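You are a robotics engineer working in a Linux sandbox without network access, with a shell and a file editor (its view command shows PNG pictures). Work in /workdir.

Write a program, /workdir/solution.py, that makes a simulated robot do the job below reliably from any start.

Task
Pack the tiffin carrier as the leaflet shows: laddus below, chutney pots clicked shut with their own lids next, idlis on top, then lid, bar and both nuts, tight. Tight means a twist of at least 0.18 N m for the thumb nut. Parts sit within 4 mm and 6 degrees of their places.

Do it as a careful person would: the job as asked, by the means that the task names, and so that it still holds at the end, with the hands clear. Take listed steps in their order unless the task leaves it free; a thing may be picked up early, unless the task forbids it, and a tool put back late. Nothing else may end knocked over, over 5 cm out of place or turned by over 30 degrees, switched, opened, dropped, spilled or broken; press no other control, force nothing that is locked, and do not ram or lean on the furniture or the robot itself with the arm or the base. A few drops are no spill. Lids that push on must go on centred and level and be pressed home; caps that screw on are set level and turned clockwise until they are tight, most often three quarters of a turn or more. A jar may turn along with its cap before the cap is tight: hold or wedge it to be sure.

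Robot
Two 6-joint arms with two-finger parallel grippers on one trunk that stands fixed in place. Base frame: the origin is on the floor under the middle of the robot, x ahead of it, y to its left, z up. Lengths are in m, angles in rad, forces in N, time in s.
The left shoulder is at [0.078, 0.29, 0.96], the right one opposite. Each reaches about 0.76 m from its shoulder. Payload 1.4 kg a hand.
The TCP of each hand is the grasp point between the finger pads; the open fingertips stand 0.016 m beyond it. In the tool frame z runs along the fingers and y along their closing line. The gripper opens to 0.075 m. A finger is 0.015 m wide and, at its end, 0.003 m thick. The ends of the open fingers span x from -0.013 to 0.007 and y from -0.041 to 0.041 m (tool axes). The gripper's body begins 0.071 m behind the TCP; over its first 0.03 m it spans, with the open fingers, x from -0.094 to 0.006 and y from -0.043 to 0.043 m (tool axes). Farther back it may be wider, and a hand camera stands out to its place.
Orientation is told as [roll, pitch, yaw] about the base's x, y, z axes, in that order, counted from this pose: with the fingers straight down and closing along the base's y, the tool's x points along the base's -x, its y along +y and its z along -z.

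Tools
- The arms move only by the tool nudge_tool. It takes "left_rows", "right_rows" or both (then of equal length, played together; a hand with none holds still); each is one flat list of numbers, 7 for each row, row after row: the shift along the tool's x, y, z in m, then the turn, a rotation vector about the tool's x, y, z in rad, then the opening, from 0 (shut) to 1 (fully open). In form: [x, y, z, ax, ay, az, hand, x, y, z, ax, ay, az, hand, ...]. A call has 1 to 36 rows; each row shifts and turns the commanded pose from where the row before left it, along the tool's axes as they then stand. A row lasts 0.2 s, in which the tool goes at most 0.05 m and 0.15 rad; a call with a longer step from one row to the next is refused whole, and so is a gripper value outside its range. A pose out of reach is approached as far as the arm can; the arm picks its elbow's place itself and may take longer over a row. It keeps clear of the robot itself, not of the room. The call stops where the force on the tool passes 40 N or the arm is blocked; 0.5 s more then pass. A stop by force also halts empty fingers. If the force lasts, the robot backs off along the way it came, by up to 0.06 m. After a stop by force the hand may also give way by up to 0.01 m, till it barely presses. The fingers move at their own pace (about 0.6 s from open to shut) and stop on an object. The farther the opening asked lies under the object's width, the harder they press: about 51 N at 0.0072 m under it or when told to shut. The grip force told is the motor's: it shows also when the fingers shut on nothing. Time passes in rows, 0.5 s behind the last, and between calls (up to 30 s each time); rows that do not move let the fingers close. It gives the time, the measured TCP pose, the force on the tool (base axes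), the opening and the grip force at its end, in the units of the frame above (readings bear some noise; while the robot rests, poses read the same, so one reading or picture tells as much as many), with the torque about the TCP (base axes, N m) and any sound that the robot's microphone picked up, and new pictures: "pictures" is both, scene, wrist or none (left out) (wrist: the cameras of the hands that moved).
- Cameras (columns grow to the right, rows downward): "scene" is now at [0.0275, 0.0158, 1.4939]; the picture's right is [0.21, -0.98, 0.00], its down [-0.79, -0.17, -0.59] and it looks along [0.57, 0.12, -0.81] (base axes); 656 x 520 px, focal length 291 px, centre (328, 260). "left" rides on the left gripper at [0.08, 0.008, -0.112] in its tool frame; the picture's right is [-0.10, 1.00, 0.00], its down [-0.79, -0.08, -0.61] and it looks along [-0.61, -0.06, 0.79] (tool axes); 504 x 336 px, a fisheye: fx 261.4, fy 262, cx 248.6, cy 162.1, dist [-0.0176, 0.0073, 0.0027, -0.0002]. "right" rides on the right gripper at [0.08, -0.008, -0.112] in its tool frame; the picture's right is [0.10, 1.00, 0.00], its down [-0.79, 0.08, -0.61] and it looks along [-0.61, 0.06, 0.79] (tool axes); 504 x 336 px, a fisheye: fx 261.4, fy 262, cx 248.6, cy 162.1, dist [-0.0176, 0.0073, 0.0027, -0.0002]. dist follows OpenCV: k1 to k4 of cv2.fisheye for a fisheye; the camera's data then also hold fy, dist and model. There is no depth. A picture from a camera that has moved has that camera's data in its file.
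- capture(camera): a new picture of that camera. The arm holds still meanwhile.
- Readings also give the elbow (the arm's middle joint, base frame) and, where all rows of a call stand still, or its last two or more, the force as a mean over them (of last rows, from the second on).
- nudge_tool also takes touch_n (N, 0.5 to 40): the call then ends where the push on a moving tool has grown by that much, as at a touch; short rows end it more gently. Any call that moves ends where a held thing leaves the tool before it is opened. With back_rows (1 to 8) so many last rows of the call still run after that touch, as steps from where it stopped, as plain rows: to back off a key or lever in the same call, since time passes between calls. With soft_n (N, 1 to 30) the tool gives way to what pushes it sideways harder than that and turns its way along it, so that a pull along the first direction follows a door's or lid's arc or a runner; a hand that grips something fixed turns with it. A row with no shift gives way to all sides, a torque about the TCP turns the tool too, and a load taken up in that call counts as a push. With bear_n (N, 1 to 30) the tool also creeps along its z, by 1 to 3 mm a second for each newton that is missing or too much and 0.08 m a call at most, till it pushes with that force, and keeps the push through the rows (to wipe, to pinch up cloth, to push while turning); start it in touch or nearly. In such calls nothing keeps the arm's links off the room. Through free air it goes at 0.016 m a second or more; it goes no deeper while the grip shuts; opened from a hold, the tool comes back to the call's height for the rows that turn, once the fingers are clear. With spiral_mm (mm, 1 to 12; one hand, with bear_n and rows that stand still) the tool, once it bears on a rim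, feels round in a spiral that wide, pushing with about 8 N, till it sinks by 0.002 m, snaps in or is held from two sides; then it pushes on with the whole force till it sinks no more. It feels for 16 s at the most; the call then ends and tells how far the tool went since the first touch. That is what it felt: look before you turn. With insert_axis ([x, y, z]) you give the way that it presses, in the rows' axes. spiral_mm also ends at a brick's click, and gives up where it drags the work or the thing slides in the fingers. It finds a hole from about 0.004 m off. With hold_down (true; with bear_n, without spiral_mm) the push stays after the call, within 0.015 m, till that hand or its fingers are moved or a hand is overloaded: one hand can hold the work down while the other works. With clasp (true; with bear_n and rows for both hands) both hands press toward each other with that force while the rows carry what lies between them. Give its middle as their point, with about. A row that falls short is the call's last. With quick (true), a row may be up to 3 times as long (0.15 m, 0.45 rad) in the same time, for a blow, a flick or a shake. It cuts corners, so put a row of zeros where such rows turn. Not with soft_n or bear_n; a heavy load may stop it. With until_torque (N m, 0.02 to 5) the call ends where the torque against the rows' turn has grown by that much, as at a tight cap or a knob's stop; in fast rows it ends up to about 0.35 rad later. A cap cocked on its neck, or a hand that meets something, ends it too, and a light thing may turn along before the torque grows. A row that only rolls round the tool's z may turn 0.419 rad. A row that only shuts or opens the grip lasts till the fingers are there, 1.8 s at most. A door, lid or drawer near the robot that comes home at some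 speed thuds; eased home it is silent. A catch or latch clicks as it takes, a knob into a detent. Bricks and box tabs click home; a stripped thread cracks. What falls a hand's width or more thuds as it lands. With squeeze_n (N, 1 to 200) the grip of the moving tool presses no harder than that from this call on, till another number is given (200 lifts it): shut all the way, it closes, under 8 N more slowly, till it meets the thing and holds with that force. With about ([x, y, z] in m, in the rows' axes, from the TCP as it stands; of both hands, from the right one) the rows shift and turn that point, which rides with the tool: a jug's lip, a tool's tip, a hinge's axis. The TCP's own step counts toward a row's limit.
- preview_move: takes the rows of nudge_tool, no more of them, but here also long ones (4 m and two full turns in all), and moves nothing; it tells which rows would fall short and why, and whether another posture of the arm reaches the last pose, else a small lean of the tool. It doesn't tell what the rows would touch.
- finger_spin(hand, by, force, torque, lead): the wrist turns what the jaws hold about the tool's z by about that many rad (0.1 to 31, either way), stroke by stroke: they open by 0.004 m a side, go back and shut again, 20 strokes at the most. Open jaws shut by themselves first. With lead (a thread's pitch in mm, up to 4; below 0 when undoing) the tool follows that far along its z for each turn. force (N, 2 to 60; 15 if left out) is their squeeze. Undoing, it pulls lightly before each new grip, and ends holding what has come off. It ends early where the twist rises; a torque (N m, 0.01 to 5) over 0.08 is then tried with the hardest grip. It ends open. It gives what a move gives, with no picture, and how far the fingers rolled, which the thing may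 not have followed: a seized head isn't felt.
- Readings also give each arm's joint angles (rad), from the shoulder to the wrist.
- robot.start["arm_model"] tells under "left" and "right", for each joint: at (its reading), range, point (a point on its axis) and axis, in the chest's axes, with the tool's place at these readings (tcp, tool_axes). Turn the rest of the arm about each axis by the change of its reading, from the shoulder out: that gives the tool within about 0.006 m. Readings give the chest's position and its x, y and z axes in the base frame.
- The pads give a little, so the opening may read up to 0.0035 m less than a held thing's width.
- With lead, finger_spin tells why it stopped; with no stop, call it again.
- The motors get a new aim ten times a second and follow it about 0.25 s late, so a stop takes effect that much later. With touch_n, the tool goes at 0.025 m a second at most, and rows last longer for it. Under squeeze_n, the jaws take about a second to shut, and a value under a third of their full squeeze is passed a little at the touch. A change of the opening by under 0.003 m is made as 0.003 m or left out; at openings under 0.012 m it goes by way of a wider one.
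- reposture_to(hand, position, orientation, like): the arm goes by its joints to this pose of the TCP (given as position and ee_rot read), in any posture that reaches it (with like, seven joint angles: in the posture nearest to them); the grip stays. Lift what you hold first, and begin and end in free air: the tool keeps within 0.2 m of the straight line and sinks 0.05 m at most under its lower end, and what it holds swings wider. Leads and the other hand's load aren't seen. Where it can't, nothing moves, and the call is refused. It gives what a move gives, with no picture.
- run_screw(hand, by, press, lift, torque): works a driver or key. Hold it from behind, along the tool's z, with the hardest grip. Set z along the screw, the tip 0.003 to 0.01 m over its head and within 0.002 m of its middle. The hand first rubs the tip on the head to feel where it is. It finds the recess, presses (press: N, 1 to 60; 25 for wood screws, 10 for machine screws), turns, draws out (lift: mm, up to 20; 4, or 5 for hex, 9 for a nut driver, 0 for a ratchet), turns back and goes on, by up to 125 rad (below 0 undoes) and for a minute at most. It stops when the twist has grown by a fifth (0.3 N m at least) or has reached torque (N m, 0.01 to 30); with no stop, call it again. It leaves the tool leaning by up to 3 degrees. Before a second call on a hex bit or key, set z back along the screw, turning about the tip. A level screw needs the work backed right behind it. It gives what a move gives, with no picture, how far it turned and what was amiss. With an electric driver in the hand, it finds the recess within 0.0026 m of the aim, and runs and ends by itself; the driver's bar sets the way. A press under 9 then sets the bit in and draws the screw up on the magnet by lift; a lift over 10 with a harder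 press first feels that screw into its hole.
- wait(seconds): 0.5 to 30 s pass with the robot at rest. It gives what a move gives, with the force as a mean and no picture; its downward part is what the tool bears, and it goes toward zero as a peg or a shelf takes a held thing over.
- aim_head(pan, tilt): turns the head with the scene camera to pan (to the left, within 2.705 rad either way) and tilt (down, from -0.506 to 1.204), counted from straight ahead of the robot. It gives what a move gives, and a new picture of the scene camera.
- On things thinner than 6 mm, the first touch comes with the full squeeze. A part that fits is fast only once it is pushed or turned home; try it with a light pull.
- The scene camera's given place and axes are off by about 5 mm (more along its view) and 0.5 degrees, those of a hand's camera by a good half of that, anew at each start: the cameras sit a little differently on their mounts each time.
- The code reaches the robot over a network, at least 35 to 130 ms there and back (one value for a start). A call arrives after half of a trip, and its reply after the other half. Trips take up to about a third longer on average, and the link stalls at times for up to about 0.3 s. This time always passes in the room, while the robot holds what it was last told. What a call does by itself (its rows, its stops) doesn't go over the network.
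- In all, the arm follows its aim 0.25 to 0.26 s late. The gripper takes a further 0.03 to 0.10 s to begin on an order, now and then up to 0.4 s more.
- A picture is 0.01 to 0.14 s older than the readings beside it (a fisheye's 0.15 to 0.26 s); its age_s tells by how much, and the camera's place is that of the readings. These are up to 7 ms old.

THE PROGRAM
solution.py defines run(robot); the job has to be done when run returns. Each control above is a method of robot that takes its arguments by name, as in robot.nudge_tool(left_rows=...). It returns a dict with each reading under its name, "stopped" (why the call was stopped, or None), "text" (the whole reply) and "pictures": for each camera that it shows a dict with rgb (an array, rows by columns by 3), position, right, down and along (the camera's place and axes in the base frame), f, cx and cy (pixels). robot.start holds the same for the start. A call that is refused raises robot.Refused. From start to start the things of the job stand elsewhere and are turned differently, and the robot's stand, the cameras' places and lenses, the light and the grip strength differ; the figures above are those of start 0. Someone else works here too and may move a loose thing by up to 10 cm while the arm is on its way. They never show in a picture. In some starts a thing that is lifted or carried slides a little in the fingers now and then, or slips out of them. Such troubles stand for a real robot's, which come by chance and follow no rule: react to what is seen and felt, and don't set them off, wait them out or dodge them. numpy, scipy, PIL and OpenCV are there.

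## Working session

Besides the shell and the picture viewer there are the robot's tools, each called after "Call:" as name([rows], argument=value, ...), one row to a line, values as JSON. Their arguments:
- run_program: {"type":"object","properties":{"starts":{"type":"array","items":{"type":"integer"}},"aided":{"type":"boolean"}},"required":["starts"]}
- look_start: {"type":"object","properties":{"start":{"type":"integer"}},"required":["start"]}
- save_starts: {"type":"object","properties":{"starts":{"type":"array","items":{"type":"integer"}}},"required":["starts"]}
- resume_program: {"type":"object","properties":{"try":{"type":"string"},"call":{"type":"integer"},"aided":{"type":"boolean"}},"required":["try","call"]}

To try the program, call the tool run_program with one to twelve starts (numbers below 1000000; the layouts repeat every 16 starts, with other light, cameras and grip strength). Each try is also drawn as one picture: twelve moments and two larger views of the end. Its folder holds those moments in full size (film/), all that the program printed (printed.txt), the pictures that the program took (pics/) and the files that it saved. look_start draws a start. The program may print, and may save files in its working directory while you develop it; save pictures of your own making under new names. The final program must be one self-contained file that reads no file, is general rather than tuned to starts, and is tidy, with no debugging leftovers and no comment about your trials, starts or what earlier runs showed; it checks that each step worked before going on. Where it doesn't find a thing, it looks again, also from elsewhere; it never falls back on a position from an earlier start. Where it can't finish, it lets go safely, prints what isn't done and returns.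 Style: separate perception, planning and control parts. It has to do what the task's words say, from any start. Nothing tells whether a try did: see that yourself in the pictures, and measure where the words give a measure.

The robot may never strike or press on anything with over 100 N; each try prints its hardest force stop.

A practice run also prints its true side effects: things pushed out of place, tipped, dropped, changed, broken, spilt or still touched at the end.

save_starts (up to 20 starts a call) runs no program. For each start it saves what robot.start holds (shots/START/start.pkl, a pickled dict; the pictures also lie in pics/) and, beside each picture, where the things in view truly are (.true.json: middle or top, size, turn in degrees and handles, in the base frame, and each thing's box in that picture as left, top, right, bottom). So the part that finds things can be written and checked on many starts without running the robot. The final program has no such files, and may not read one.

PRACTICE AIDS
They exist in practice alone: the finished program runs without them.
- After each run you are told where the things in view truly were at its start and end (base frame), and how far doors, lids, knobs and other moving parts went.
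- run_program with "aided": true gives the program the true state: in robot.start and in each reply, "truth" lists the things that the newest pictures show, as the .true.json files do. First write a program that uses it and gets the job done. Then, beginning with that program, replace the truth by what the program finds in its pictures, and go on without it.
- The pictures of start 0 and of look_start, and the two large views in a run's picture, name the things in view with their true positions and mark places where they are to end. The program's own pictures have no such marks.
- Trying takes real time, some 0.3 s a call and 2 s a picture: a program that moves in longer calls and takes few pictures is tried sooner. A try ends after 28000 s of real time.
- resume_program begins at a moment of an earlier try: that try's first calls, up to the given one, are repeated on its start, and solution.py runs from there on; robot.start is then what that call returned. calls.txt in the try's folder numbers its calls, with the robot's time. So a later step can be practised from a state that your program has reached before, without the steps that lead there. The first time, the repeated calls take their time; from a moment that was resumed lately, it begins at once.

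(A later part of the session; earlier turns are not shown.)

```bash
cd /workdir && grep -n "^def \|^[A-Z_]* =" dev/trial.py && sed -n '/^def rock/,$p' dev/trial.py && cat dev/harness.py
```

```text
3:def show(job):
5:def rel(job, thing, goal): return mm(move_of(inverse(goal.pose) @ job.world.where(thing)))
6:def true_stack(job):
14:def steps(job, tag, upto=99):
23:def collide(job, tag):
52:DROPS = {41: 'lift', 42: 'way', 43: 'over', 44: 'way2'}
53:def inject(job, mode):
75:def batch(job, tag):
79:def nut_truth(job):
82:def probe_one(job, name, sense, limit, strokes, count):
95:def probe(job, tag):
104:def leaflet(job, tag):
109:def sense():
114:def pieces(job, hand, nut, most=np.pi, push=3.0, parts=5, squeeze=LIGHT_SQUEEZE):
125:def rock(job, tag):
def rock(job, tag):
    if tag == 22: job.add_nut(-1); checkpoint(job, 'nut')
    nut = job.nuts[-1]; hand = job.use('left')
    for kw in ({}, {}, dict(parts=1), dict(parts=1), dict(parts=1, push=0), dict(parts=1, push=0), dict(parts=1, push=8), dict(parts=1, push=8), dict(parts=1, most=1.35), dict(parts=1, most=1.35), dict(parts=1, most=1.35), dict(parts=1, most=1.35)):
        say('P VARIANT', kw); pieces(job, hand, nut, **kw)
    hand = job.use('right')
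    for kw in ({}, dict(parts=1)):
        say('P VARIANT right', kw); pieces(job, hand, nut, **kw)
"""Dev only: logs calls, snapshots the world at each picture, checkpoints the job for resume_program."""
import pickle, time, glob, os, traceback, builtins
import allcode
from allcode import *
np.set_printoptions(precision=1, suppress=True, linewidth=220)
STD = ('clock', 'left_', 'right_', 'chest', 'head pan', 'stops so', 'left joints allow', 'right joints allow', 'taken')
class Proxy:
    def __init__(s, robot): s._r = robot; s.start = robot.start; s.Refused = robot.Refused; s.n = 0; s.clock = robot.start['clock']; s.log = open('calls.pkl', 'wb'); s.truth = {}; s.seen = []; s.job = None
    def __reduce__(s): return (str, ('robot',))
    def __getattr__(s, name):
        def call(**kw):
            r = getattr(s._r, name)(**kw); s.n += 1; s.clock = r.get('clock', s.clock)
            if r.get('truth'): s.truth = s.seen = r['truth']
            ex = [l for l in r['text'].split('\n') if not l.startswith(STD)]
            if ex or r.get('stopped'): say('   >>', name, r.get('stopped'), ex)
            pickle.dump((s.n, name, kw, r), s.log); s.log.flush()
            return r
        return call
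R = None; VERBOSE = dict(move=True, look=True)
def say(*a): print('[%d]' % R.n, *a, file=LOG, flush=True)
def tell(*a): say(*a); print('[%d]' % R.n, *a)
def mm(v): return np.round(np.asarray(v) * 1e3, 1)
def instrument():
    snaps = open('snaps.pkl', 'wb'); moves = open('moves.pkl', 'wb')
    develop, observe = World.develop, World.observe
    def develop2(w, cam, shot):
        pickle.dump((R.n, cam, None, w), snaps); snaps.flush(); return develop(w, cam, shot)
    def observe2(w, p, tries=1):
        c0 = w.camera(p); before = {t: t.pose for t in w.things}; observe(w, p, tries); d = move_of(inverse(c0) @ w.camera(p))
        def one(t):
            g = gap(before[t], t.pose)
            return '%s%s%.0f%s' % (t.part.name[:3] + ('C' if isinstance(t.part, Cap) else ''), {'seen': ':', 'missed': '!'}[t.sight], t.share * 100, '(%.1f,%.1f)' % (g[0] * 1e3, np.degrees(g[1])) if g[0] > .0007 or t.holder else '')
        if VERBOSE['look']: say('look', p.camera[0], 'cam %.1fmm %.2fdeg' % (np.linalg.norm(d[:3]) * 1e3, np.degrees(np.linalg.norm(d[3:]))), ' '.join(one(t) for t in w.things if t.sight != 'unseen'))
    World.develop, World.observe = develop2, observe2
    fj, pulse, settle = Hand.follow_joints, Hand.pulse, Hand.settle
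    def fj2(h, way, free=True):
        q0, st = h.arm.q, h.friction.state.copy(); fj(h, way, free); k = h.arm.kin; e = h.arm.q - way[-1]; T = k.tool(way[-1]); A = k.tool(h.arm.q)
        pickle.dump((R.n, 'follow', h.name, way, h.arm.q, st, h.friction.state.copy(), str(h.held)), moves); moves.flush()
        if VERBOSE['move']: say('  move', h.name[0], len(way), mm(h.at[:3, 3]).round(), 'err', mm(A[:3, 3] - T[:3, 3]), '%.1fdeg' % np.degrees(gap(A, T)[1]), 'dq', mm(e).round(), 'bend %.2f' % (h.arm.q[2] + k.zero[2] + np.pi / 2), 'F', h.reply[h.name + '_ft_force'], 'w', mm(h.width))
    def pulse2(h, step):
        q0, st = h.arm.q, h.friction.stick.copy(); pulse(h, step)
        pickle.dump((R.n, 'pulse', h.name, q0, step, h.arm.q, st, h.friction.state.copy(), str(h.held)), moves); moves.flush()
        if VERBOSE['move']: say('     pulse', mm(step), 'got', mm(h.arm.q - q0))
    def settle2(h, goal, tol, point=np.zeros(3), tries=12):
        n = R.n; e0 = tol.error(h.at, goal, point) * tol.limits; ok = settle(h, goal, tol, point, tries)
        say('  settle', ok, R.n - n, 'pulses', mm(e0), '->', mm(tol.error(h.at, goal, point) * tol.limits)); return ok
    allcode.print = lambda *a: (say if str(a[0]).startswith('twist') else tell)(*a)
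    spin = Hand.spin
    def spin2(h, angle, point, push=0.0, **kw):
        T0 = h.at
        try: spin(h, angle, point, push, **kw)
        finally: say('  spin %.2f of %.2f' % (hand_coordinates(h.at)[5] - hand_coordinates(T0)[5], angle), 'err', mm(apply(h.at, point) - apply(T0, point)), 'twist %.2f' % h.twist(point), 'w', mm(h.width), ['%.1f' % ((t.pose[2, 3] - .74) * 1e3) for t in h.world.all(Nut) if t.packed])
    Hand.spin = spin2
    press = Hand.press
    def press2(h, force, point):
        a = apply(h.at, point); r = press(h, force, point); say('  press', force, h.clicked, 'moved', mm(apply(h.at, point) - a), h.reply[h.name + '_ft_force']); return r
    Hand.press = press2
    leave, approve, locate, dip = Handler.leave, Handler.approve, Handler.locate, Handler.dip_through
    def dip2(j, hand, goal, height, *a):
        dip(j, hand, goal, height, *a); d = (j.world.where(hand.held) - j.goal.above(height))[:3, 3]; y = hand_coordinates(hand.at)[5]
        say('  DIP', hand.held, mm([d @ heading(y), d @ heading(y + np.pi / 2), d[2]]), 'frame', j.frame.sight, '%.2f' % j.frame.share)
    Handler.dip_through = dip2
    def leave2(j, hand, goal, *a):
        say('  LEAVE', hand.held, mm(move_of(inverse(goal.pose) @ j.world.where(hand.held)))); leave(j, hand, goal, *a)
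    def approve2(j, thing, goal):
        say('  APPROVE', thing, mm(move_of(inverse(goal.pose) @ thing.pose)), '%.2f' % thing.share); approve(j, thing, goal)
    def locate2(j, hand, thing):
        say('  LOCATE', thing); locate(j, hand, thing)
    Handler.leave, Handler.approve, Handler.locate = leave2, approve2, locate2
    Hand.follow_joints, Hand.pulse, Hand.settle = fj2, pulse2, settle2
def checkpoint(job, tag):
    pickle.dump((R.n, R.clock, tag, job), open('ck_%04d.pkl' % R.n, 'wb')); say('CHECKPOINT', str(tag)[:30])
def restore(robot):
    for f in sorted(glob.glob('/workdir/runs/*/ck_*.pkl'), reverse=True):
        try: n, clock, tag, job = pickle.load(open(f, 'rb'))
        except Exception: continue
        if abs(clock - robot.start['clock']) < 0.25 and all(np.abs(a.q - np.array(robot.start[h + '_joint angles'])[JOINT_SLOTS]).max() < 0.004 for h, a in job.world.arms.items()):
            job.robot = robot
            for h in job.hands.values(): h.robot = robot; h.__dict__.setdefault('rounding', np.eye(4))
            robot.n = n; print('restored', f, tag); return job, tag
    raise SystemExit('no checkpoint')
def main(robot, name):
    global R, LOG
    LOG = open('log.txt', 'w'); pickle.dump(robot.start, open('start.pkl', 'wb'))
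    R = Proxy(robot); instrument(); t = time.time()
    import trial
    try:
        job, tag = restore(R) if robot.start['clock'] > 0 else (Packer(R), None)
        getattr(trial, name)(job, tag)
    except Exception: traceback.print_exc(file=LOG); LOG.flush(); print(traceback.format_exc()[-500:])
    print('calls', R.n, 'clock', R.clock, 'real %.0f' % (time.time() - t), 'cpu %.0f' % time.process_time())
```

Call:
resume_program(try="032_start32", call=704, aided=true)

```text
start 32: the program ran to its end; ended at 1850 s after 176 calls; force stops 0; side effects: ti nut is still touched; picture: runs/034_start32/film.png
truly, at the start (base frame, m): tiffin frame middle [0.545, 0.167, 0.831], turned -90.0 degrees; divided tin middle [0.475, 0.415, 0.768], turned -49.0 degrees; pot tin middle [0.625, 0.561, 0.768], turned -39.0 degrees; divided tin middle [0.627, 0.417, 0.768], turned -47.0 degrees; tiffin lid middle [0.473, 0.559, 0.753], turned -41.0 degrees; laddu middle [0.437, -0.033, 0.763], turned -95.0 degrees; idli middle [0.51, -0.04, 0.755], turned -95.0 degrees; laddu middle [0.431, -0.105, 0.763], turned -95.0 degrees; idli middle [0.503, -0.111, 0.755], turned -95.0 degrees; laddu middle [0.424, -0.176, 0.763], turned -95.0 degrees; idli middle [0.497, -0.183, 0.755], turned -95.0 degrees; laddu middle [0.418, -0.248, 0.763], turned -95.0 degrees; idli middle [0.49, -0.255, 0.755], turned -95.0 degrees; chutney pot middle [0.583, -0.046, 0.757], turned -95.0 degrees; chutney pot middle [0.563, -0.261, 0.757], turned -95.0 degrees; carrying bar middle [0.65, -0.11, 0.772], turned -95.0 degrees
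truly, at the end (base frame, m): tiffin frame middle [0.408, 0.103, 0.831], turned -43.0 degrees; divided tin middle [0.408, 0.103, 0.773], turned -43.0 degrees; pot tin middle [0.407, 0.102, 0.818], turned -42.0 degrees; divided tin middle [0.407, 0.102, 0.863], turned -43.0 degrees; tiffin lid middle [0.408, 0.103, 0.894], turned -42.0 degrees; carrying bar middle [0.408, 0.104, 0.919], turned -43.0 degrees; thumb nut middle [0.357, 0.149, 0.916], turned -116.0 degrees; thumb nut middle [0.459, 0.056, 0.917], turned -22.0 degrees; purple parts tray middle [0.537, -0.15, 0.748], turned -95.0 degrees
restored /workdir/runs/032_start32/ck_0704.pkl 22
calls 880 clock 1850.3 real 473 cpu 16
```

```bash
cd /workdir && grep " P " runs/034_start32/log.txt | cut -c1-200; sed -n '/^def sense/,/^def rock/p' dev/trial.py
```

```text
[742] P VARIANT {}
[750] P before left lean 0.50 angle 2.70 [0.3 0.2 1.9] lad [0, 8] None | ame[408. 103.] z181 t0 bar[407. 104.] z208 t1 nut[357. 150.] z185 t0 nut[458.  56.] z191 t0 | -43.0
[751] P pinch  [ 0.2 -0.2  0.1] lad [0, 8] None | ame[408. 103.] z181 t0 bar[407. 104.] z208 t1 nut[357. 150.] z185 t0 nut[458.  56.] z191 t0 | -43.0
[752] P part   [-1.   0.2 -0.2] dq [ -3.  -3.   5.  -3. -12. -18.] q [0.6, 0.53, 1.33, 0.91, 1.85, 0.65] F [7.1, -6.9, 4.7] lad [1, 7] None | ame[408. 103.] z182 t0 bar[407. 104.] z208 t1 nut[357. 150
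[753] P part   [-1.3  1.2 -0.3] dq [ -3.  -4.   5.   1. -10. -21.] q [0.54, 0.46, 1.46, 0.75, 1.55, 0.03] F [6.5, -4.5, 3.7] lad [1, 7] None | ame[408. 103.] z182 t0 bar[407. 104.] z208 t1 nut[357. 15
[754] P part   [-0.8  2.5 -1.4] dq [ -4.   0.   3.   7.  -4. -20.] q [0.47, 0.51, 1.36, 0.87, 1.25, -0.58] F [-9.2, 2.5, 1.1] lad [2, 6] None | ame[408. 103.] z181 t0 bar[407. 104.] z208 t1 nut[357. 1
[755] P part   [-0.2  3.1 -1.4] dq [ -6.  -2.   8.   9.  -5. -45.] q [0.43, 0.71, 1.04, 1.27, 1.05, -1.28] F [-11.9, 3.3, -1.0] lad [2, 5] None | ame[408. 103.] z181 t0 bar[407. 104.] z208 t1 nut[357.
[756] P part   [ 0.7  2.6 -1.8] dq [-3.  7. -6.  8.  8. -0.] q [0.43, 0.82, 0.84, 1.46, 1.04, -1.48] F [-13.3, 4.3, 0.7] lad [3, 5] None | ame[408. 103.] z182 t0 bar[407. 104.] z208 t1 nut[357. 150.] 
[756] P VARIANT {}
[763] P before left lean 0.50 angle 2.65 [-0.5 -0.4  0. ] lad [4, 4] None | ame[408. 103.] z181 t0 bar[407. 104.] z208 t1 nut[357. 150.] z185 t0 nut[458.  56.] z190 t0 | -43.0
[764] P pinch  [ 0.1 -0.2  0. ] lad [4, 4] None | ame[408. 103.] z181 t0 bar[407. 104.] z208 t1 nut[357. 150.] z185 t0 nut[458.  56.] z190 t0 | -43.0
[765] P part   [-1.   1.2 -0.4] dq [ -2.   0.  -1.   4.  -7. -24.] q [0.6, 0.54, 1.32, 0.93, 1.86, 0.67] F [8.0, -7.1, 5.3] lad [4, 4] None | ame[408. 103.] z182 t0 bar[407. 104.] z208 t1 nut[357. 150
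[766] P part   [-1.1  2.7 -0.6] dq [ -4.  -1.   1.   8.  -5. -20.] q [0.54, 0.46, 1.45, 0.76, 1.58, 0.06] F [8.7, -6.0, 4.1] lad [5, 3] None | ame[408. 103.] z182 t0 bar[407. 104.] z208 t1 nut[357. 15
[767] P part   [ 0.   3.8 -1.6] dq [ -6.   1.   2.   7.  -0. -20.] q [0.48, 0.51, 1.38, 0.85, 1.27, -0.54] F [-9.3, 4.2, -0.1] lad [5, 3] None | ame[408. 103.] z182 t0 bar[407. 104.] z208 t1 nut[357. 
[768] P part   [ 1.3  4.5 -1.7] dq [ -6.   4.  -2.  10.   6. -21.] q [0.44, 0.69, 1.08, 1.21, 1.08, -1.19] F [-9.7, 3.5, -0.1] lad [6, 3] None | ame[408. 103.] z182 t0 bar[407. 104.] z208 t1 nut[357. 
[769] P part   [ 1.9  4.1 -1.7] dq [-5.  7. -7.  7. 12. -2.] q [0.43, 0.78, 0.92, 1.39, 1.05, -1.41] F [-12.7, 4.9, 0.8] lad [6, 3] None | ame[408. 103.] z182 t0 bar[407. 104.] z208 t1 nut[357. 150.] 
[769] P VARIANT {'parts': 1}
[775] P before left lean 0.50 angle 2.65 [-0.3  0.1  1. ] lad [7, 3] None | ame[408. 103.] z181 t0 bar[407. 104.] z208 t1 nut[357. 150.] z185 t0 nut[458.  56.] z190 t0 | -43.0
[776] P pinch  [ 0.3 -0.3  1.9] lad [7, 3] None | ame[408. 103.] z181 t0 bar[407. 104.] z208 t1 nut[357. 150.] z185 t0 nut[458.  56.] z190 t0 | -43.0
[777] P part   [1.6 1.8 0.4] dq [-4.  8. -8.  6.  4. -3.] q [0.43, 0.78, 0.9, 1.4, 1.04, -1.41] F [-13.9, 4.1, 0.5] lad [9, 5] None | ame[408. 103.] z182 t0 bar[407. 104.] z208 t1 nut[357. 150.] z185 
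[777] P VARIANT {'parts': 1}
[783] P before left lean 0.50 angle 2.65 [0.6 0.3 1.1] lad [9, 5] None | ame[408. 103.] z181 t0 bar[407. 104.] z208 t1 nut[357. 150.] z185 t0 nut[458.  56.] z190 t0 | -43.0
[784] P pinch  [-0.  -0.6  2.1] lad [10, 5] None | ame[408. 103.] z181 t0 bar[407. 104.] z208 t1 nut[357. 150.] z185 t0 nut[458.  56.] z190 t0 | -43.0
[785] P part   [0.2 0.5 0.3] dq [ -2.  13. -16.  13.   3.   0.] q [0.43, 0.79, 0.89, 1.41, 1.04, -1.41] F [-15.0, 4.1, 0.7] lad [11, 7] None | ame[408. 103.] z182 t0 bar[407. 104.] z208 t1 nut[357. 15
[785] P VARIANT {'parts': 1, 'push': 0}
[793] P before left lean 0.49 angle 2.70 [ 0.4 -0.  -0.7] lad [12, 8] None | ame[408. 103.] z181 t0 bar[407. 104.] z208 t1 nut[357. 150.] z185 t0 nut[458.  56.] z189 t0 | -43.0
[794] P pinch  [0.  0.3 0.2] lad [12, 8] None | ame[408. 103.] z181 t0 bar[407. 104.] z208 t1 nut[357. 150.] z185 t0 nut[458.  56.] z189 t0 | -43.0
[795] P part   [ 1.   1.6 -0.9] dq [ -3.   9. -12.   8.   2.  -3.] q [0.43, 0.81, 0.86, 1.44, 1.04, -1.49] F [-3.9, 1.0, -0.5] lad [14, 9] None | ame[408. 103.] z182 t0 bar[407. 104.] z208 t1 nut[357.
[795] P VARIANT {'parts': 1, 'push': 0}
[801] P before left lean 0.49 angle 2.70 [ 0.2 -0.2 -0.1] lad [14, 10] None | ame[408. 103.] z181 t0 bar[407. 104.] z208 t1 nut[357. 150.] z185 t0 nut[458.  56.] z189 t0 | -43.0
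[802] P pinch  [-0.3  0.3 -0.1] lad [14, 10] None | ame[408. 103.] z181 t0 bar[407. 104.] z208 t1 nut[357. 150.] z185 t0 nut[458.  56.] z189 t0 | -43.0
[803] P part   [ 1.2  2.1 -1.2] dq [-4.  4. -3. -1.  3.  7.] q [0.43, 0.79, 0.9, 1.41, 1.05, -1.47] F [-8.8, 2.6, 0.6] lad [16, 12] None | ame[408. 103.] z182 t0 bar[407. 104.] z208 t1 nut[357. 150.] 
[803] P VARIANT {'parts': 1, 'push': 8}
[809] P before left lean 0.49 angle 2.70 [-1.   0.2  0.9] lad [16, 12] None | ame[408. 103.] z181 t0 bar[407. 104.] z208 t1 nut[357. 150.] z185 t0 nut[458.  56.] z188 t0 | -43.0
[810] P pinch  [ 0.3 -0.5  0.1] lad [16, 12] None | ame[408. 103.] z181 t0 bar[407. 104.] z208 t1 nut[357. 150.] z185 t0 nut[458.  56.] z188 t0 | -43.0
[811] P part   [ 2.3  2.4 -3.5] dq [-4.  8. -1. -2.  9.  1.] q [0.43, 0.78, 0.92, 1.39, 1.06, -1.46] F [-12.7, 3.6, 4.3] lad [17, 13] None | ame[408. 103.] z182 t0 bar[407. 104.] z208 t1 nut[358. 150.
[811] P VARIANT {'parts': 1, 'push': 8}
[817] P before left lean 0.49 angle 2.70 [ 0.5 -0.2  1.2] lad [17, 13] None | ame[408. 103.] z181 t0 bar[407. 104.] z208 t1 nut[357. 150.] z185 t0 nut[458.  56.] z188 t0 | -43.0
[818] P pinch  [-0.6  0.3  0. ] lad [17, 14] None | ame[408. 103.] z181 t0 bar[407. 104.] z208 t1 nut[357. 150.] z185 t0 nut[458.  56.] z188 t0 | -43.0
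[819] P part   [ 0.6  1.8 -3.8] dq [ -3.  17. -16.   9.   3.   1.] q [0.44, 0.79, 0.91, 1.4, 1.05, -1.46] F [-7.2, 1.8, 6.1] lad [18, 14] None | ame[408. 103.] z182 t0 bar[407. 104.] z208 t1 nut[358. 
[819] P VARIANT {'parts': 1, 'most': 1.35}
[826] P before left lean 0.26 angle 1.35 [ 0.2 -0.2  0. ] lad [19, 15] None | ame[408. 103.] z181 t0 bar[407. 104.] z208 t1 nut[358. 150.] z185 t0 nut[458.  56.] z187 t0 | -43.0
[827] P pinch  [ 0.4 -0.4  0.1] lad [19, 15] None | ame[408. 103.] z181 t0 bar[407. 104.] z208 t1 nut[358. 150.] z185 t0 nut[458.  56.] z187 t0 | -43.0
[828] P part   [ 0.1 -0.1 -1.4] dq [ -1.  10. -12.  10.  -3.  -2.] q [0.53, 0.78, 0.92, 1.27, 1.37, -0.67] F [-13.0, 5.8, -0.3] lad [19, 15] None | ame[408. 103.] z182 t0 bar[407. 104.] z208 t1 nut[35
[828] P VARIANT {'parts': 1, 'most': 1.35}
[833] P before left lean 0.25 angle 1.35 [ 0.6  0.3 -0.4] lad [20, 16] None | ame[408. 103.] z181 t0 bar[407. 104.] z208 t1 nut[358. 150.] z185 t0 nut[458.  56.] z187 t0 | -43.0
[834] P pinch  [ 0.5 -0.4  0.3] lad [20, 16] None | ame[408. 103.] z182 t0 bar[407. 104.] z208 t1 nut[358. 150.] z185 t0 nut[459.  56.] z187 t0 | -43.0
[835] P part   [ 0.5 -0.5 -1. ] dq [ -1.   9. -11.   8.  -3.   3.] q [0.53, 0.78, 0.91, 1.27, 1.38, -0.67] F [-14.0, 4.9, -0.6] lad [20, 16] None | ame[408. 103.] z182 t0 bar[407. 104.] z208 t1 nut[35
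[835] P VARIANT {'parts': 1, 'most': 1.35}
[840] P before left lean 0.25 angle 1.35 [ 1.1 -0.5 -0.5] lad [21, 17] None | ame[408. 103.] z181 t0 bar[407. 104.] z208 t1 nut[358. 150.] z185 t0 nut[459.  56.] z187 t0 | -43.0
[841] P pinch  [-0.   0.   0.1] lad [21, 17] None | ame[408. 103.] z181 t0 bar[407. 104.] z208 t1 nut[358. 150.] z185 t0 nut[459.  56.] z187 t0 | -43.0
[842] P part   [ 0.2 -0.2 -1.3] dq [ -1.  10. -12.   8.  -2.  -1.] q [0.53, 0.79, 0.9, 1.29, 1.37, -0.72] F [-13.8, 6.1, 0.2] lad [21, 17] None | ame[408. 103.] z182 t0 bar[407. 104.] z208 t1 nut[358.
[842] P VARIANT {'parts': 1, 'most': 1.35}
[848] P before left lean 0.24 angle 1.35 [-0.5  0.1 -0.7] lad [21, 18] None | ame[408. 103.] z181 t0 bar[407. 104.] z208 t1 nut[358. 150.] z185 t0 nut[459.  56.] z187 t0 | -43.0
[849] P pinch  [ 0.2 -0.   0. ] lad [22, 18] None | ame[408. 103.] z181 t0 bar[407. 104.] z208 t1 nut[358. 150.] z185 t0 nut[459.  56.] z187 t0 | -43.0
[850] P part   [ 1.3  0.6 -1.6] dq [ -3.  12. -15.   8.  -1.   1.] q [0.53, 0.78, 0.91, 1.28, 1.38, -0.72] F [-13.5, 6.1, 0.2] lad [22, 18] None | ame[408. 103.] z182 t0 bar[407. 104.] z208 t1 nut[358
[854] P VARIANT right {}
[863] P before right lean 0.69 angle 1.65 [-1.1 -0.6 -0.6] lad [22, 18] None | ame[408. 103.] z181 t0 bar[407. 104.] z208 t1 nut[358. 150.] z185 t0 nut[459.  56.] z187 t0 | -43.0
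[864] P pinch  [-0.5 -0.  -0. ] lad [18, 19] None | ame[408. 103.] z181 t0 bar[407. 104.] z208 t1 nut[357. 149.] z185 t0 nut[459.  56.] z187 t0 | -43.0
[865] P part   [-2.2 -0.5 -0.5] dq [ 6. -0. -3.  8. 18. 22.] q [0.64, 0.66, 1.24, 0.7, 1.3, -0.34] F [8.4, 4.0, 4.7] lad [19, 19] None | ame[408. 103.] z182 t0 bar[408. 104.] z208 t1 nut[357. 149.] z1
[866] P part   [-3.3 -0.1 -0.7] dq [ 6. -1. -0.  9. 12. 17.] q [0.72, 0.61, 1.32, 0.61, 1.64, 0.09] F [7.8, 7.4, 4.5] lad [19, 19] None | ame[408. 103.] z182 t0 bar[408. 104.] z208 t1 nut[357. 149.] z
[867] P part   [-4.   1.6 -1.1] dq [ 10.  13. -23.  29.  14.  19.] q [0.8, 0.71, 1.14, 0.8, 1.97, 0.54] F [-7.1, -9.1, 0.0] lad [19, 19] None | ame[408. 103.] z182 t0 bar[408. 104.] z208 t1 nut[357. 1
[868] P part   [-4.   2.6 -1.3] dq [ 9.  7. -9. 12.  6. 10.] q [0.83, 0.83, 0.91, 1.03, 2.12, 0.84] F [-7.1, -10.7, 0.0] lad [19, 19] None | ame[408. 103.] z182 t0 bar[408. 104.] z208 t1 nut[357. 149.
[869] P part   [-4.2  3.2 -1.5] dq [  8.  13. -22.  21.  -3.   9.] q [0.83, 0.86, 0.86, 1.08, 2.13, 0.87] F [-8.6, -11.7, 0.2] lad [19, 19] None | ame[408. 103.] z182 t0 bar[408. 104.] z208 t1 nut[357
[869] P VARIANT right {'parts': 1}
[878] P before right lean 0.68 angle 1.65 [-1.  -0.5 -7.4] lad [21, 20] None | ame[408. 103.] z181 t0 bar[407. 104.] z208 t1 nut[357. 149.] z185 t0 nut[459.  56.] z186 t0 | -43.0
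[879] P pinch  [0.5 0.  0.3] lad [21, 20] None | ame[408. 103.] z181 t0 bar[407. 104.] z208 t1 nut[357. 149.] z185 t0 nut[459.  56.] z186 t0 | -43.0
[880] P part   [-4.1  3.6 -1. ] dq [  8.   8. -14.  15.  -8.  -3.] q [0.82, 0.83, 0.94, 1.0, 2.09, 0.84] F [-8.0, -10.5, 0.2] lad [22, 20] None | ame[408. 103.] z182 t0 bar[408. 104.] z208 t1 nut[357.
def sense():
    """laddu tilts and mean offset, nut places, frame tilt, from the last truth"""
    T = harness.R.truth; L = sorted([x for x in T if x['name'] == 'laddu'], key=lambda x: x['centre'][:2]); f = [x for x in T if x['name'] == 'tiffin frame']
    P = mm(np.mean([x['centre'][:2] for x in L], 0)) if len(L) == 4 else None
    return 'lad %s %s | %s | %s' % ([int(x['tilt']) for x in L], P, ' '.join('%s%s z%.0f t%d' % (x['name'][-3:], mm(x['centre'][:2]).round(), (x['foot_top_z'][1] - .74) * 1e3, x['tilt']) for x in T if x['name'] in ('thumb nut', 'carrying bar', 'tiffin frame')), f[0]['yaw'] if f else '')
def pieces(job, hand, nut, most=np.pi, push=3.0, parts=5, squeeze=LIGHT_SQUEEZE):
    hold, angle = job.planner.stroke(hand.name, nut, NUT_OPENING, most); point = job.reach_round(hand, nut, hold)
    say('P before', hand.name, 'lean %.2f angle %.2f' % (lean_of(hand.at @ pose(FINGERS_DOWN)), angle), mm(apply(hand.at, point) - nut.pose[:3, 3]), sense())
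    p0 = apply(hand.at, point); job.pinch_nut(hand, nut, squeeze); say('P pinch ', mm(apply(hand.at, point) - p0), sense())
    start, st = hand.at, np.r_[0.3, np.ones(int(angle / 0.125)), 0.5, 0.2]
    poses = [turned_about(start, apply(start, point), -EZ * angle * t) for t in np.cumsum(st) / st.sum()]
    way, _, aims = hand.aims_along(hand.joint_way(poses)); aims = aims + hand.exert(way, -EZ * push, point)
    for ch in np.array_split(np.arange(len(aims)), parts):
        hand.send(aims[ch], way[ch][:-1]); q = hand.arm.q
        say('P part  ', mm(apply(hand.at, point) - p0), 'dq', mm(q - way[ch[-1]]).round(), 'q', np.round(q, 2).tolist(), 'F', hand.reply[hand.name + '_ft_force'], sense())
    nut.pose = shifted(nut.pose, -EZ * PITCH * angle / (2 * np.pi))
def rock(job, tag):
```

```bash
cd /workdir && cat src/f_plan.py
```

```text
# =====================================================================================
# Planning: room for the hand, ways between poses, viewpoints, and how to hold things.
# A hand pose is planned as x, y, z, roll, pitch, yaw (see hand_pose).
# =====================================================================================

AMPLE_ROOM = 0.03
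HOVER = 0.035           # a hand stops this far above a thing to look at it
ARM_LENGTH = 0.3        # weighs a turn of the hand against a shift
EASY_REACH, STROKE_STEP = 0.48, 0.05
TRUNK_FRONT, TRUNK_TOP = 0.10, 1.0
SIDE_ROOM = {"left": 0.25, "right": 0.10}   # how far past the outer edge of the trays an arm may swing
BACK_ROOM = 0.07                            # and how far past their far edge
ARM_BERTH, WRIST_BERTH = 0.02, 0.018        # the robot keeps its arms this far apart, and a wrist so much farther


def spheres_round(cans):
    """Small spheres along the upper edges of cans and over their undersides."""
    circles = []
    for x, y, inner, outer, bottom, top in cans:
        circles += [(x, y, bottom + 0.002, r) for r in np.arange(outer - 0.002, inner - 0.001, -0.012)]
        circles += [(x, y, top - 0.002, outer - 0.002)] * (top > bottom + 0.004)
    points = np.vstack([ring(np.array([x, y, z]), r, "", max(6, int((r + 0.002) / 0.0016)))[0]
                        for x, y, z, r in circles])
    return np.c_[points, np.full(len(points), 0.002)]


def distance_to_cans(spheres, cans):
    """Least gap between each set of spheres and the cans, which count as standing on the table."""
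    flat = np.float32(spheres.reshape(-1, 4))
    gaps = np.full(len(flat), AMPLE_ROOM, np.float32)
    index = np.arange(len(flat))
    x, y, z, r = flat.T
    for cx, cy, inner, outer, _, top in np.float32(cans[np.argsort(-cans[:, 5])]):
        low = z - r < top + AMPLE_ROOM
        if not low.all():
            index, x, y, z, r = (a[low] for a in (index, x, y, z, r))
        rho = np.sqrt((x - cx) ** 2 + (y - cy) ** 2)
        near = np.flatnonzero(rho - r < outer + AMPLE_ROOM)
        side = np.maximum(rho[near] - outer, inner - rho[near] if inner > 0 else -1)
        above = z[near] - top
        here = np.hypot(np.maximum(side, 0), np.maximum(above, 0)) + np.minimum(np.maximum(side, above), 0) - r[near]
        gaps[index[near]] = np.minimum(gaps[index[near]], here)
    return gaps.reshape(spheres.shape[:-1]).min(-1)


def with_berth(spheres):
    """The spheres of an arm, which end with the three of its wrist, as the other arm must keep off them."""
    spheres = spheres.copy()
    spheres[..., -3:, 3] += WRIST_BERTH
    return spheres


def screened(points, eye, spheres):
    """Which points lie behind a sphere, seen from the eye."""
    rays, centres = unit(points - eye), spheres[:, :3] - eye
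    along = np.clip(rays @ centres.T, 0, np.linalg.norm(points - eye, axis=1)[:, None])
    return ((centres ** 2).sum(1) - 2 * along * (rays @ centres.T) + along ** 2 < (spheres[:, 3] + 0.004) ** 2).any(1)


def next_try(misses, catch, view):
    """Where a rod most likely is, given where it was missed; pictures leave most doubt along the view."""
    places = grid(*[np.arange(-16, 17) * catch / 4] * 2, [0.0])
    chance = (1 + ((places @ view / 2.5) ** 2 + (places @ np.cross(EZ, view)) ** 2) / catch ** 2) ** -2.0
    for miss in misses:
        chance *= 1 - 0.9 * np.exp(-(np.linalg.norm((places - miss)[:, :2], axis=1) / (1.15 * catch)) ** 4)
    return places[chance.argmax()]


def path_length(way):
    steps = np.diff(way, axis=-2)
    return np.maximum(np.linalg.norm(steps[..., :3], axis=-1), ARM_LENGTH * np.linalg.norm(steps[..., 3:], axis=-1))


def subdivided(way, parts):
    t = (np.arange(parts) / parts)[:, None]
    legs = way[..., :-1, None, :] * (1 - t) + way[..., 1:, None, :] * t
    return np.concatenate([legs.reshape(way.shape[:-2] + (-1, 6)), way[..., -1:, :]], -2)


class Goal:
    """A place for a thing, on another thing or else in the base frame; it is reached from this far above."""

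    def __init__(self, base, offset, lift, cost=0.0):
        self.base, self.offset, self.lift, self.cost = base, offset, lift, cost

    @property
    def pose(self):
        return self.base.pose @ self.offset if self.base else self.offset

    def moved(self, by):
        return Goal(self.base, self.offset @ by, self.lift, self.cost)

    def above(self, height):
        return self.pose @ pose(p=EZ * height)


class Planner:
    def __init__(self, world):
        self.world = world
        self.unknown_top = TABLE_Z + ROD_TOP     # things not found yet may stand this high
        self.rod_views = []                      # the ways in which the camera has looked at a rod
        self.dice = np.random.default_rng(0)

    def load(self, hand):
        """Spheres round what the hand holds, in its tool frame."""
        held = [thing for thing in self.world.things if thing.holder == hand]
        return np.vstack([np.zeros((0, 4))] + [carried(t.pose, spheres_round(t.part.cans())) for t in held])

    def obstacles(self, hand, without=()):
        world = self.world
        without = [*without] + [thing for thing in world.things if thing.holder == hand]
        cans = [world.cans(without)] + [placed_cans(thing.part.fittings(), thing.pose) for thing in world.things
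                                        if thing.packed and thing not in without]
        x, y = np.linspace(-1, 1, 21) * (TRAY_HALF_X - 0.006), np.linspace(-1, 1, 21) * (TRAY_HALF_Y - 0.006)
        rim = np.vstack([grid(x, y[[0, -1]], [0]), grid(x[[0, -1]], y, [0])])
        sizes = np.tile([0, 0.008, 0, TABLE_Z + TRAY_RIM - 0.004], (len(rim), 1))
        cans += [np.c_[apply(tray.pose, rim)[:, :2], sizes] for tray in world.all(Tray)]
        cans.append([[*arm.kin.shoulder[:2], 0, 0.055, 0, 1.05] for arm in world.arms.values()])
        return np.vstack(cans)

    def room(self, hand, T, opening, cans, load=np.zeros((0, 4))):
        """For each of a stack of hand poses: the least gap to anything, and the joints' slack."""
        arm = self.world.arms[hand]
        q = arm.solve(T)
        slack, gaps = arm.kin.slack(q), np.full(T.shape[:-2], -AMPLE_ROOM)
        reached = slack > -0.2
        own = carried(T[reached], np.vstack([hand_spheres(opening), load]))
        links = arm.link_spheres(q[reached])
        lowest = (own[..., 2] - own[..., 3]).min(-1)
        over_table = lowest - self.unknown_top
        over_table = np.where((self.unknown_top > TABLE_Z) | (over_table < 0), over_table, 3 * over_table)
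        trunk = (np.maximum(own[..., 0] - TRUNK_FRONT, own[..., 2] - TRUNK_TOP) - own[..., 3]).min(-1)
        whole = np.concatenate([own[:, ::6], own[:, -len(load) - 12:], links], 1)
        gaps[reached] = np.min([distance_to_cans(own, cans), distance_to_cans(links[:, 9:], cans), over_table, trunk,
                                self.inside_bounds(whole), self.from_other_arm(hand, whole)], 0)
        return gaps, slack

    def inside_bounds(self, spheres):
        trays = np.array([tray.pose[:2, 3] for tray in self.world.all(Tray)])
        if len(trays) < 2:
            return np.full(len(spheres), AMPLE_ROOM)
        x, y, _, r = np.moveaxis(spheres, -1, 0)
        left = trays[:, 1].max() + TRAY_HALF_Y + SIDE_ROOM["left"] - y
        right = y - (trays[:, 1].min() - TRAY_HALF_Y - SIDE_ROOM["right"])
        back = trays[:, 0].max() + TRAY_HALF_X + BACK_ROOM - x
        return (np.minimum(np.minimum(left, right), back) - r).min(-1) + 0.02

    def from_other_arm(self, hand, spheres):
        other = with_berth(self.world.arms[other_hand(hand)].spheres())
        spheres, other = with_berth(spheres), np.vstack([other[:-30:5], other[-30:]])
        gaps = np.full(len(spheres), AMPLE_ROOM)
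        across = np.abs(spheres[..., 1, None] - np.percentile(other[:, 1], [0, 50, 100])).min((1, 2))
        near = np.flatnonzero(across < 0.18)
        for chunk in np.array_split(near, len(near) // 200 + 1):
            part = spheres[chunk]
            squares = ((part[..., :3] ** 2).sum(-1)[..., None] + (other[:, :3] ** 2).sum(-1)
                       - 2 * part[..., :3] @ other[:, :3].T)
            gaps[chunk] = (np.sqrt(np.abs(squares)) - part[..., 3:] - other[:, 3]).min((1, 2), initial=1.0) - ARM_BERTH
        return gaps

    def route(self, hand, goal, opening):
        """Corners of a clear way from where the hand is to the goal; a load is kept about level."""
        ends = np.array([hand_coordinates(self.world.arms[hand].tool()), hand_coordinates(goal)])
        cans, load = self.obstacles(hand), self.load(hand)
        end_gaps, end_slack = self.room(hand, hand_pose(ends), opening, cans, load)
        if end_slack[1] < -0.02:
            raise Setback(f"the {hand} hand cannot reach that far")
        end_slack = np.maximum(end_slack, -0.05)

        def fault(ways, parts):
            poses = subdivided(ways, parts)
            gaps, slack = self.room(hand, hand_pose(poses), opening, cans, load)
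            away = [np.linalg.norm(poses[..., :3] - end[:3], axis=-1) for end in ends]
            wanted = np.minimum(np.minimum(*(g - 0.002 + 0.2 * d for g, d in zip(end_gaps, away))), 0.018)
            strain = min(0.06, *end_slack) - 0.005 - slack.min(-1)
            return np.maximum((wanted - gaps).max(-1), 0) + 0.4 * np.maximum(strain, 0)

        if fault(ends[None], 30)[0] == 0:
            return ends
        middle = ends + [[0.15], [-0.15]] * (ends[1] - ends[0]) + [0, 0, 0.03, 0, 0, 0]
        spread = np.tile([0.06, 0.05, 0.05, 0.0, 0.05 if len(load) else 0.2, 0.3], (2, 1))
        best, least = None, np.inf
        for round_ in range(9):
            corners = middle + spread * self.dice.normal(size=(50, 2, 6)) * self.dice.uniform(0.2, 1.2, (50, 1, 1))
            ways = np.concatenate([np.tile(ends[:1], (50, 1, 1)), corners, np.tile(ends[1:], (50, 1, 1))], 1)
            faults = fault(ways, 10)
            costs = 40 * faults + path_length(ways).sum(-1)
            order = np.argsort(costs)
            if costs[order[0]] < least:
                best, least, left_over = ways[order[0]], costs[order[0]], faults[order[0]]
            if left_over == 0 and round_ >= 1:
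                break
            middle, spread = (best[1:3] + corners[order[:5]].mean(0)) / 2, spread * 0.85
        if left_over > 0.008:
            raise Setback(f"the {hand} hand finds no clear way")
        return best

    def timed(self, hand, way, opening, pace):
        """One pose for each row: slow where there is little room and toward the ends."""
        dense = subdivided(way, 24)
        along = np.r_[0, np.cumsum(path_length(dense))]
        gaps = self.room(hand, hand_pose(dense), opening, self.obstacles(hand), self.load(hand))[0]
        limits = np.clip(gaps, min(0.006, pace), pace)
        limits = (limits + 0.4 * np.abs(along[:, None] - along)).min(1)
        marks = [0.0]
        while marks[-1] < along[-1]:
            ease = min(0.004 + 0.7 * marks[-1], 0.0012 + 0.55 * (along[-1] - marks[-1]))
            marks.append(min(marks[-1] + min(np.interp(marks[-1], along, limits), ease), along[-1]))
        return hand_pose(np.array([np.interp(marks[1:] or [0.0], along, column) for column in dense.T]).T)

    def poses_facing(self, hand, point, distances, opening, n=1200):
        """Hand poses with room round them, drawn at random, from which its camera looks toward a point."""
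        arm, draw = self.world.arms[hand], self.dice.uniform
        outward = bearing(point - arm.kin.shoulder)
        R = (about(2, outward + draw(-0.4, 0.4, n)) @ about(1, -draw(-0.2, 0.6, n))
             @ about(0, draw(-0.25, 0.25, n)) @ about(2, draw(-1.3, 1.3, n)) @ FINGERS_DOWN)
        rays = unit([-0.33, 0, 0.94]) * draw(*distances, (n, 1))
        T = np.tile(np.eye(4), (n, 1, 1))
        T[:, :3, :3] = R
        T[:, :3, 3] = point - (R @ (arm.mount()[:3, 3] + rays)[..., None])[..., 0]
        T = T[(arm.slack(T) > 0.1) & ((R @ unit(rays)[..., None])[:, 2, 0] < -0.35)]
        return T[self.room(hand, T, opening, self.obstacles(hand), self.load(hand))[0] > 0.025]

    def clearest(self, hand, T, things, opening):
        """Of a stack of hand poses, the one with room round it from which most of these things show."""
        world, arm = self.world, self.world.arms[hand]
        if len(T) == 0:
            return None
        gaps, slack = self.room(hand, T, opening, self.obstacles(hand), self.load(hand))
        held = [thing for thing in world.things if thing.holder == hand]
        standing = world.cans(held + [thing for thing in things if not thing.part.period])

        def shown(tool):
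            camera, count = tool @ arm.mount(), 0
            spheres = carried(tool, hand_spheres(opening)[:-len(CAMERA_BOOM)])
            cans = np.vstack([standing] + [placed_cans(thing.part.cans(), tool @ thing.pose) for thing in held])
            for thing in things:
                points = apply(thing.pose, joined(thing.part.outline(apply(inverse(thing.pose), camera[:3, 3])))[0])
                count += ((np.abs(unit(apply(inverse(camera), points))[:, :2]) < (0.75, 0.55)).all(1)
                          & ~screened(points, camera[:3, 3], spheres)
                          & ~hidden(points + 0.001 * EZ, camera[:3, 3], cans, -0.0007)).sum()
            return count

        return max(T[(gaps > 0.012) & (slack > 0.05)], key=shown, default=None)

    def viewpoints(self, hand, point, distances, count, opening=MAX_OPENING):
        """Hand poses, as unlike each other as may be, from which its camera has a point in plain view."""
        arm, T = self.world.arms[hand], self.poses_facing(hand, point, distances, opening)
        if len(T) == 0:
            return []
        q = arm.solve(T) * [2, 2, 2, 1.5, 1.5, 0.7]
        chosen = [np.linalg.norm(q - np.median(q, 0), axis=1).argmin()]
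        while len(chosen) < count:
            chosen.append(np.linalg.norm(q[:, None] - q[chosen], axis=2).min(1).argmax())
        tour = chosen[:1]
        while set(chosen) - set(tour):
            tour.append(min(set(chosen) - set(tour), key=lambda i: np.linalg.norm(q[i] - q[tour[-1]])))
        return list(T[tour])

    def ease(self, hand, T, opening, cans, lift, lean=0.1):
        """How well poses suit the hand, as a gap in m: room round it, and reach there and lifted, where it may lean."""
        arm = self.world.arms[hand]
        raised = T.copy()
        raised[..., 2, 3] += lift
        q = arm.solve(T)
        ease = 0.1 * np.minimum(arm.kin.slack(q), arm.slack(raised) + 0.02 + lean) - 0.001
        fit = ease > 0
        ease[fit] = np.minimum(ease[fit], self.room(hand, T[fit], opening, cans)[0])
        ease[~fit] -= 0.01
        awkward = 0.0003 * np.nan_to_num(4 * q[..., 4] ** 2 + q[..., 5] ** 2) + 0.014 * (1 + T[..., 2, 2])
        return np.minimum(ease, 0.009 + 0.1 * ease) - awkward * np.clip(ease / 0.01, 0.2, 1.0)

    def goal_ease(self, hand, part, goal, holds, without=()):
        """Ease of each hold at a goal, for each turn of the part."""
        T = goal.pose @ part.turns()[:, None] @ holds
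        cans, lean = self.obstacles(hand, without), 0.0 if part.hole is not None else 0.1
        return self.ease(hand, T, part.width + part.release, cans, goal.lift, lean) - goal.cost

    def best_hold(self, hand, things, goals):
        """The ease, the thing and the hold (in its frame) that suit the hand best for one of the goals."""
        part, choices = things[0].part, []
        holds, turns = part.holds(), part.turns()
        at_goal = np.max([self.goal_ease(hand, part, goal, holds, things).max(0) for goal in goals], 0)
        for thing in things:
            cans = self.obstacles(hand, [thing])
            at_start = self.ease(hand, thing.pose @ turns[:, None] @ holds, thing.opening, cans, HOVER)
            ease = -0.003 * np.logaddexp(-at_start.max(0) / 0.003, -at_goal / 0.003)
            best = ease.argmax()
            choices.append((ease[best], thing, turns[at_start[:, best].argmax()] @ holds[best]))
        return max(choices, key=lambda choice: choice[0])

    def best_push(self, hand, top, without):
        """The pose of the shut hand that has its fingertips' corner on a point, to push it down."""
        leans, yaws = [-0.2, -0.3, -0.5, -0.6, -0.7], np.arange(24) * np.pi / 12
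        T = hand_pose(grid(*top[:, None], [0], leans, yaws)) @ pose(p=-FINGERTIP[0])
        return T[self.ease(hand, T, 0.0, self.obstacles(hand, without), HOVER).argmax()]

    def holds_round(self, hand, nut, opening):
        """For each lean of the hand: its holds on a nut, turned step by step, and at which of them it has room."""
        place, cans = nut.pose[:3, 3], self.obstacles(hand, [nut])
        outward = bearing(place - self.world.arms[hand].kin.shoulder)
        turns = np.array([flat_pose(*place, outward + yaw) for yaw in np.arange(-1.7, 1.71, STROKE_STEP)])
        for hold in nut.part.turning_holds():
            gaps, slack = self.room(hand, turns @ hold, opening, cans)
            yield inverse(nut.pose) @ turns @ hold, (gaps > 0.002) & (slack > 0.12)

    def turning_hand(self, nut):
        """The right hand runs a nut down, unless it has to stretch for it more than the left."""
        stretch = {hand: np.hypot(*(nut.pose[:3, 3] - arm.kin.shoulder)[:2]) for hand, arm in self.world.arms.items()}
        return "left" if stretch["right"] > max(stretch["left"], EASY_REACH) else "right"

    def stroke(self, hand, nut, opening, most):
        """The hold from which a hand can turn a nut clockwise the farthest, and by what angle."""
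        strokes = []
        for holds, fit in self.holds_round(hand, nut, opening):
            runs = ndimage.label(fit)[0]
            longest = np.flatnonzero(runs == np.bincount(runs, fit).argmax())
            steps = min(len(longest) - 1, round(most / STROKE_STEP)) * fit.any()
            strokes.append((holds[longest[(len(longest) + steps) // 2]], steps * STROKE_STEP))
        hold, angle = max(strokes, key=lambda stroke: min(stroke[1], 2.5))
        if angle < 0.4:
            raise Setback(f"the {hand} hand has no room to turn the nut")
        return hold, angle

    def steadying_hold(self, hand, nut, opening, away_from):
        """The hold on a nut that leaves the most room for the other arm, upright over another place."""
        holds = np.vstack([holds[fit] for holds, fit in self.holds_round(hand, nut, opening)])
        if len(holds) == 0:
            raise Setback(f"the {hand} hand has no room to hold the nut")
        arm, other = self.world.arms[hand], self.world.arms[other_hand(hand)]
        q = arm.solve(nut.pose @ holds)
        spheres = with_berth(np.concatenate([carried(nut.pose @ holds, hand_spheres(opening)), arm.link_spheres(q)], 1))
        offsets, along = (spheres[..., :3] - away_from) * [1, 1, 0], unit((other.kin.shoulder - away_from) * [1, 1, 0])
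        offsets -= np.maximum(offsets @ along, 0)[..., None] * along
        widths = np.interp(spheres[..., 2] - away_from[2], [0.0, 0.06], [0.02, 0.07])
        room = (np.linalg.norm(offsets, axis=-1) - spheres[..., 3] - widths).min(-1)
        return holds[(room + 0.03 * np.minimum(arm.kin.slack(q), 0.35)).argmax()]

    def sight_of_rod(self, goal, holds):
        """How well the camera shows a rod from these holds, as a gap in m. It is to look away from the carrier
        and from the robot, so that the tip stands out against the table, and a new way at each try."""
        views = -(goal.pose @ holds)[:, :3, 0]
        outward = views @ goal.pose[:3, :2] @ unit(goal.offset[:2, 3])
        used = sum(views @ view > 0.94 for view in self.rod_views)
        return 0.008 * np.minimum(outward, 0.5) + 0.014 * np.minimum(views[:, 0], 0.2) - 0.005 * used

    def best_goal(self, hand, thing, goals):
        """The goal for a held thing, and its turn there, that suit the hand best."""
        hold = inverse(thing.pose)
        ease = np.array([self.goal_ease(hand, thing.part, goal, hold[None])[:, 0] for goal in goals])
        if isinstance(thing.part, Nut) and goals[0].base:
            ease += self.sight_of_rod(goals[0], thing.part.turns() @ hold)
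        i, j = np.unravel_index(ease.argmax(), ease.shape)
        return goals[i].moved(thing.part.turns()[j])
```

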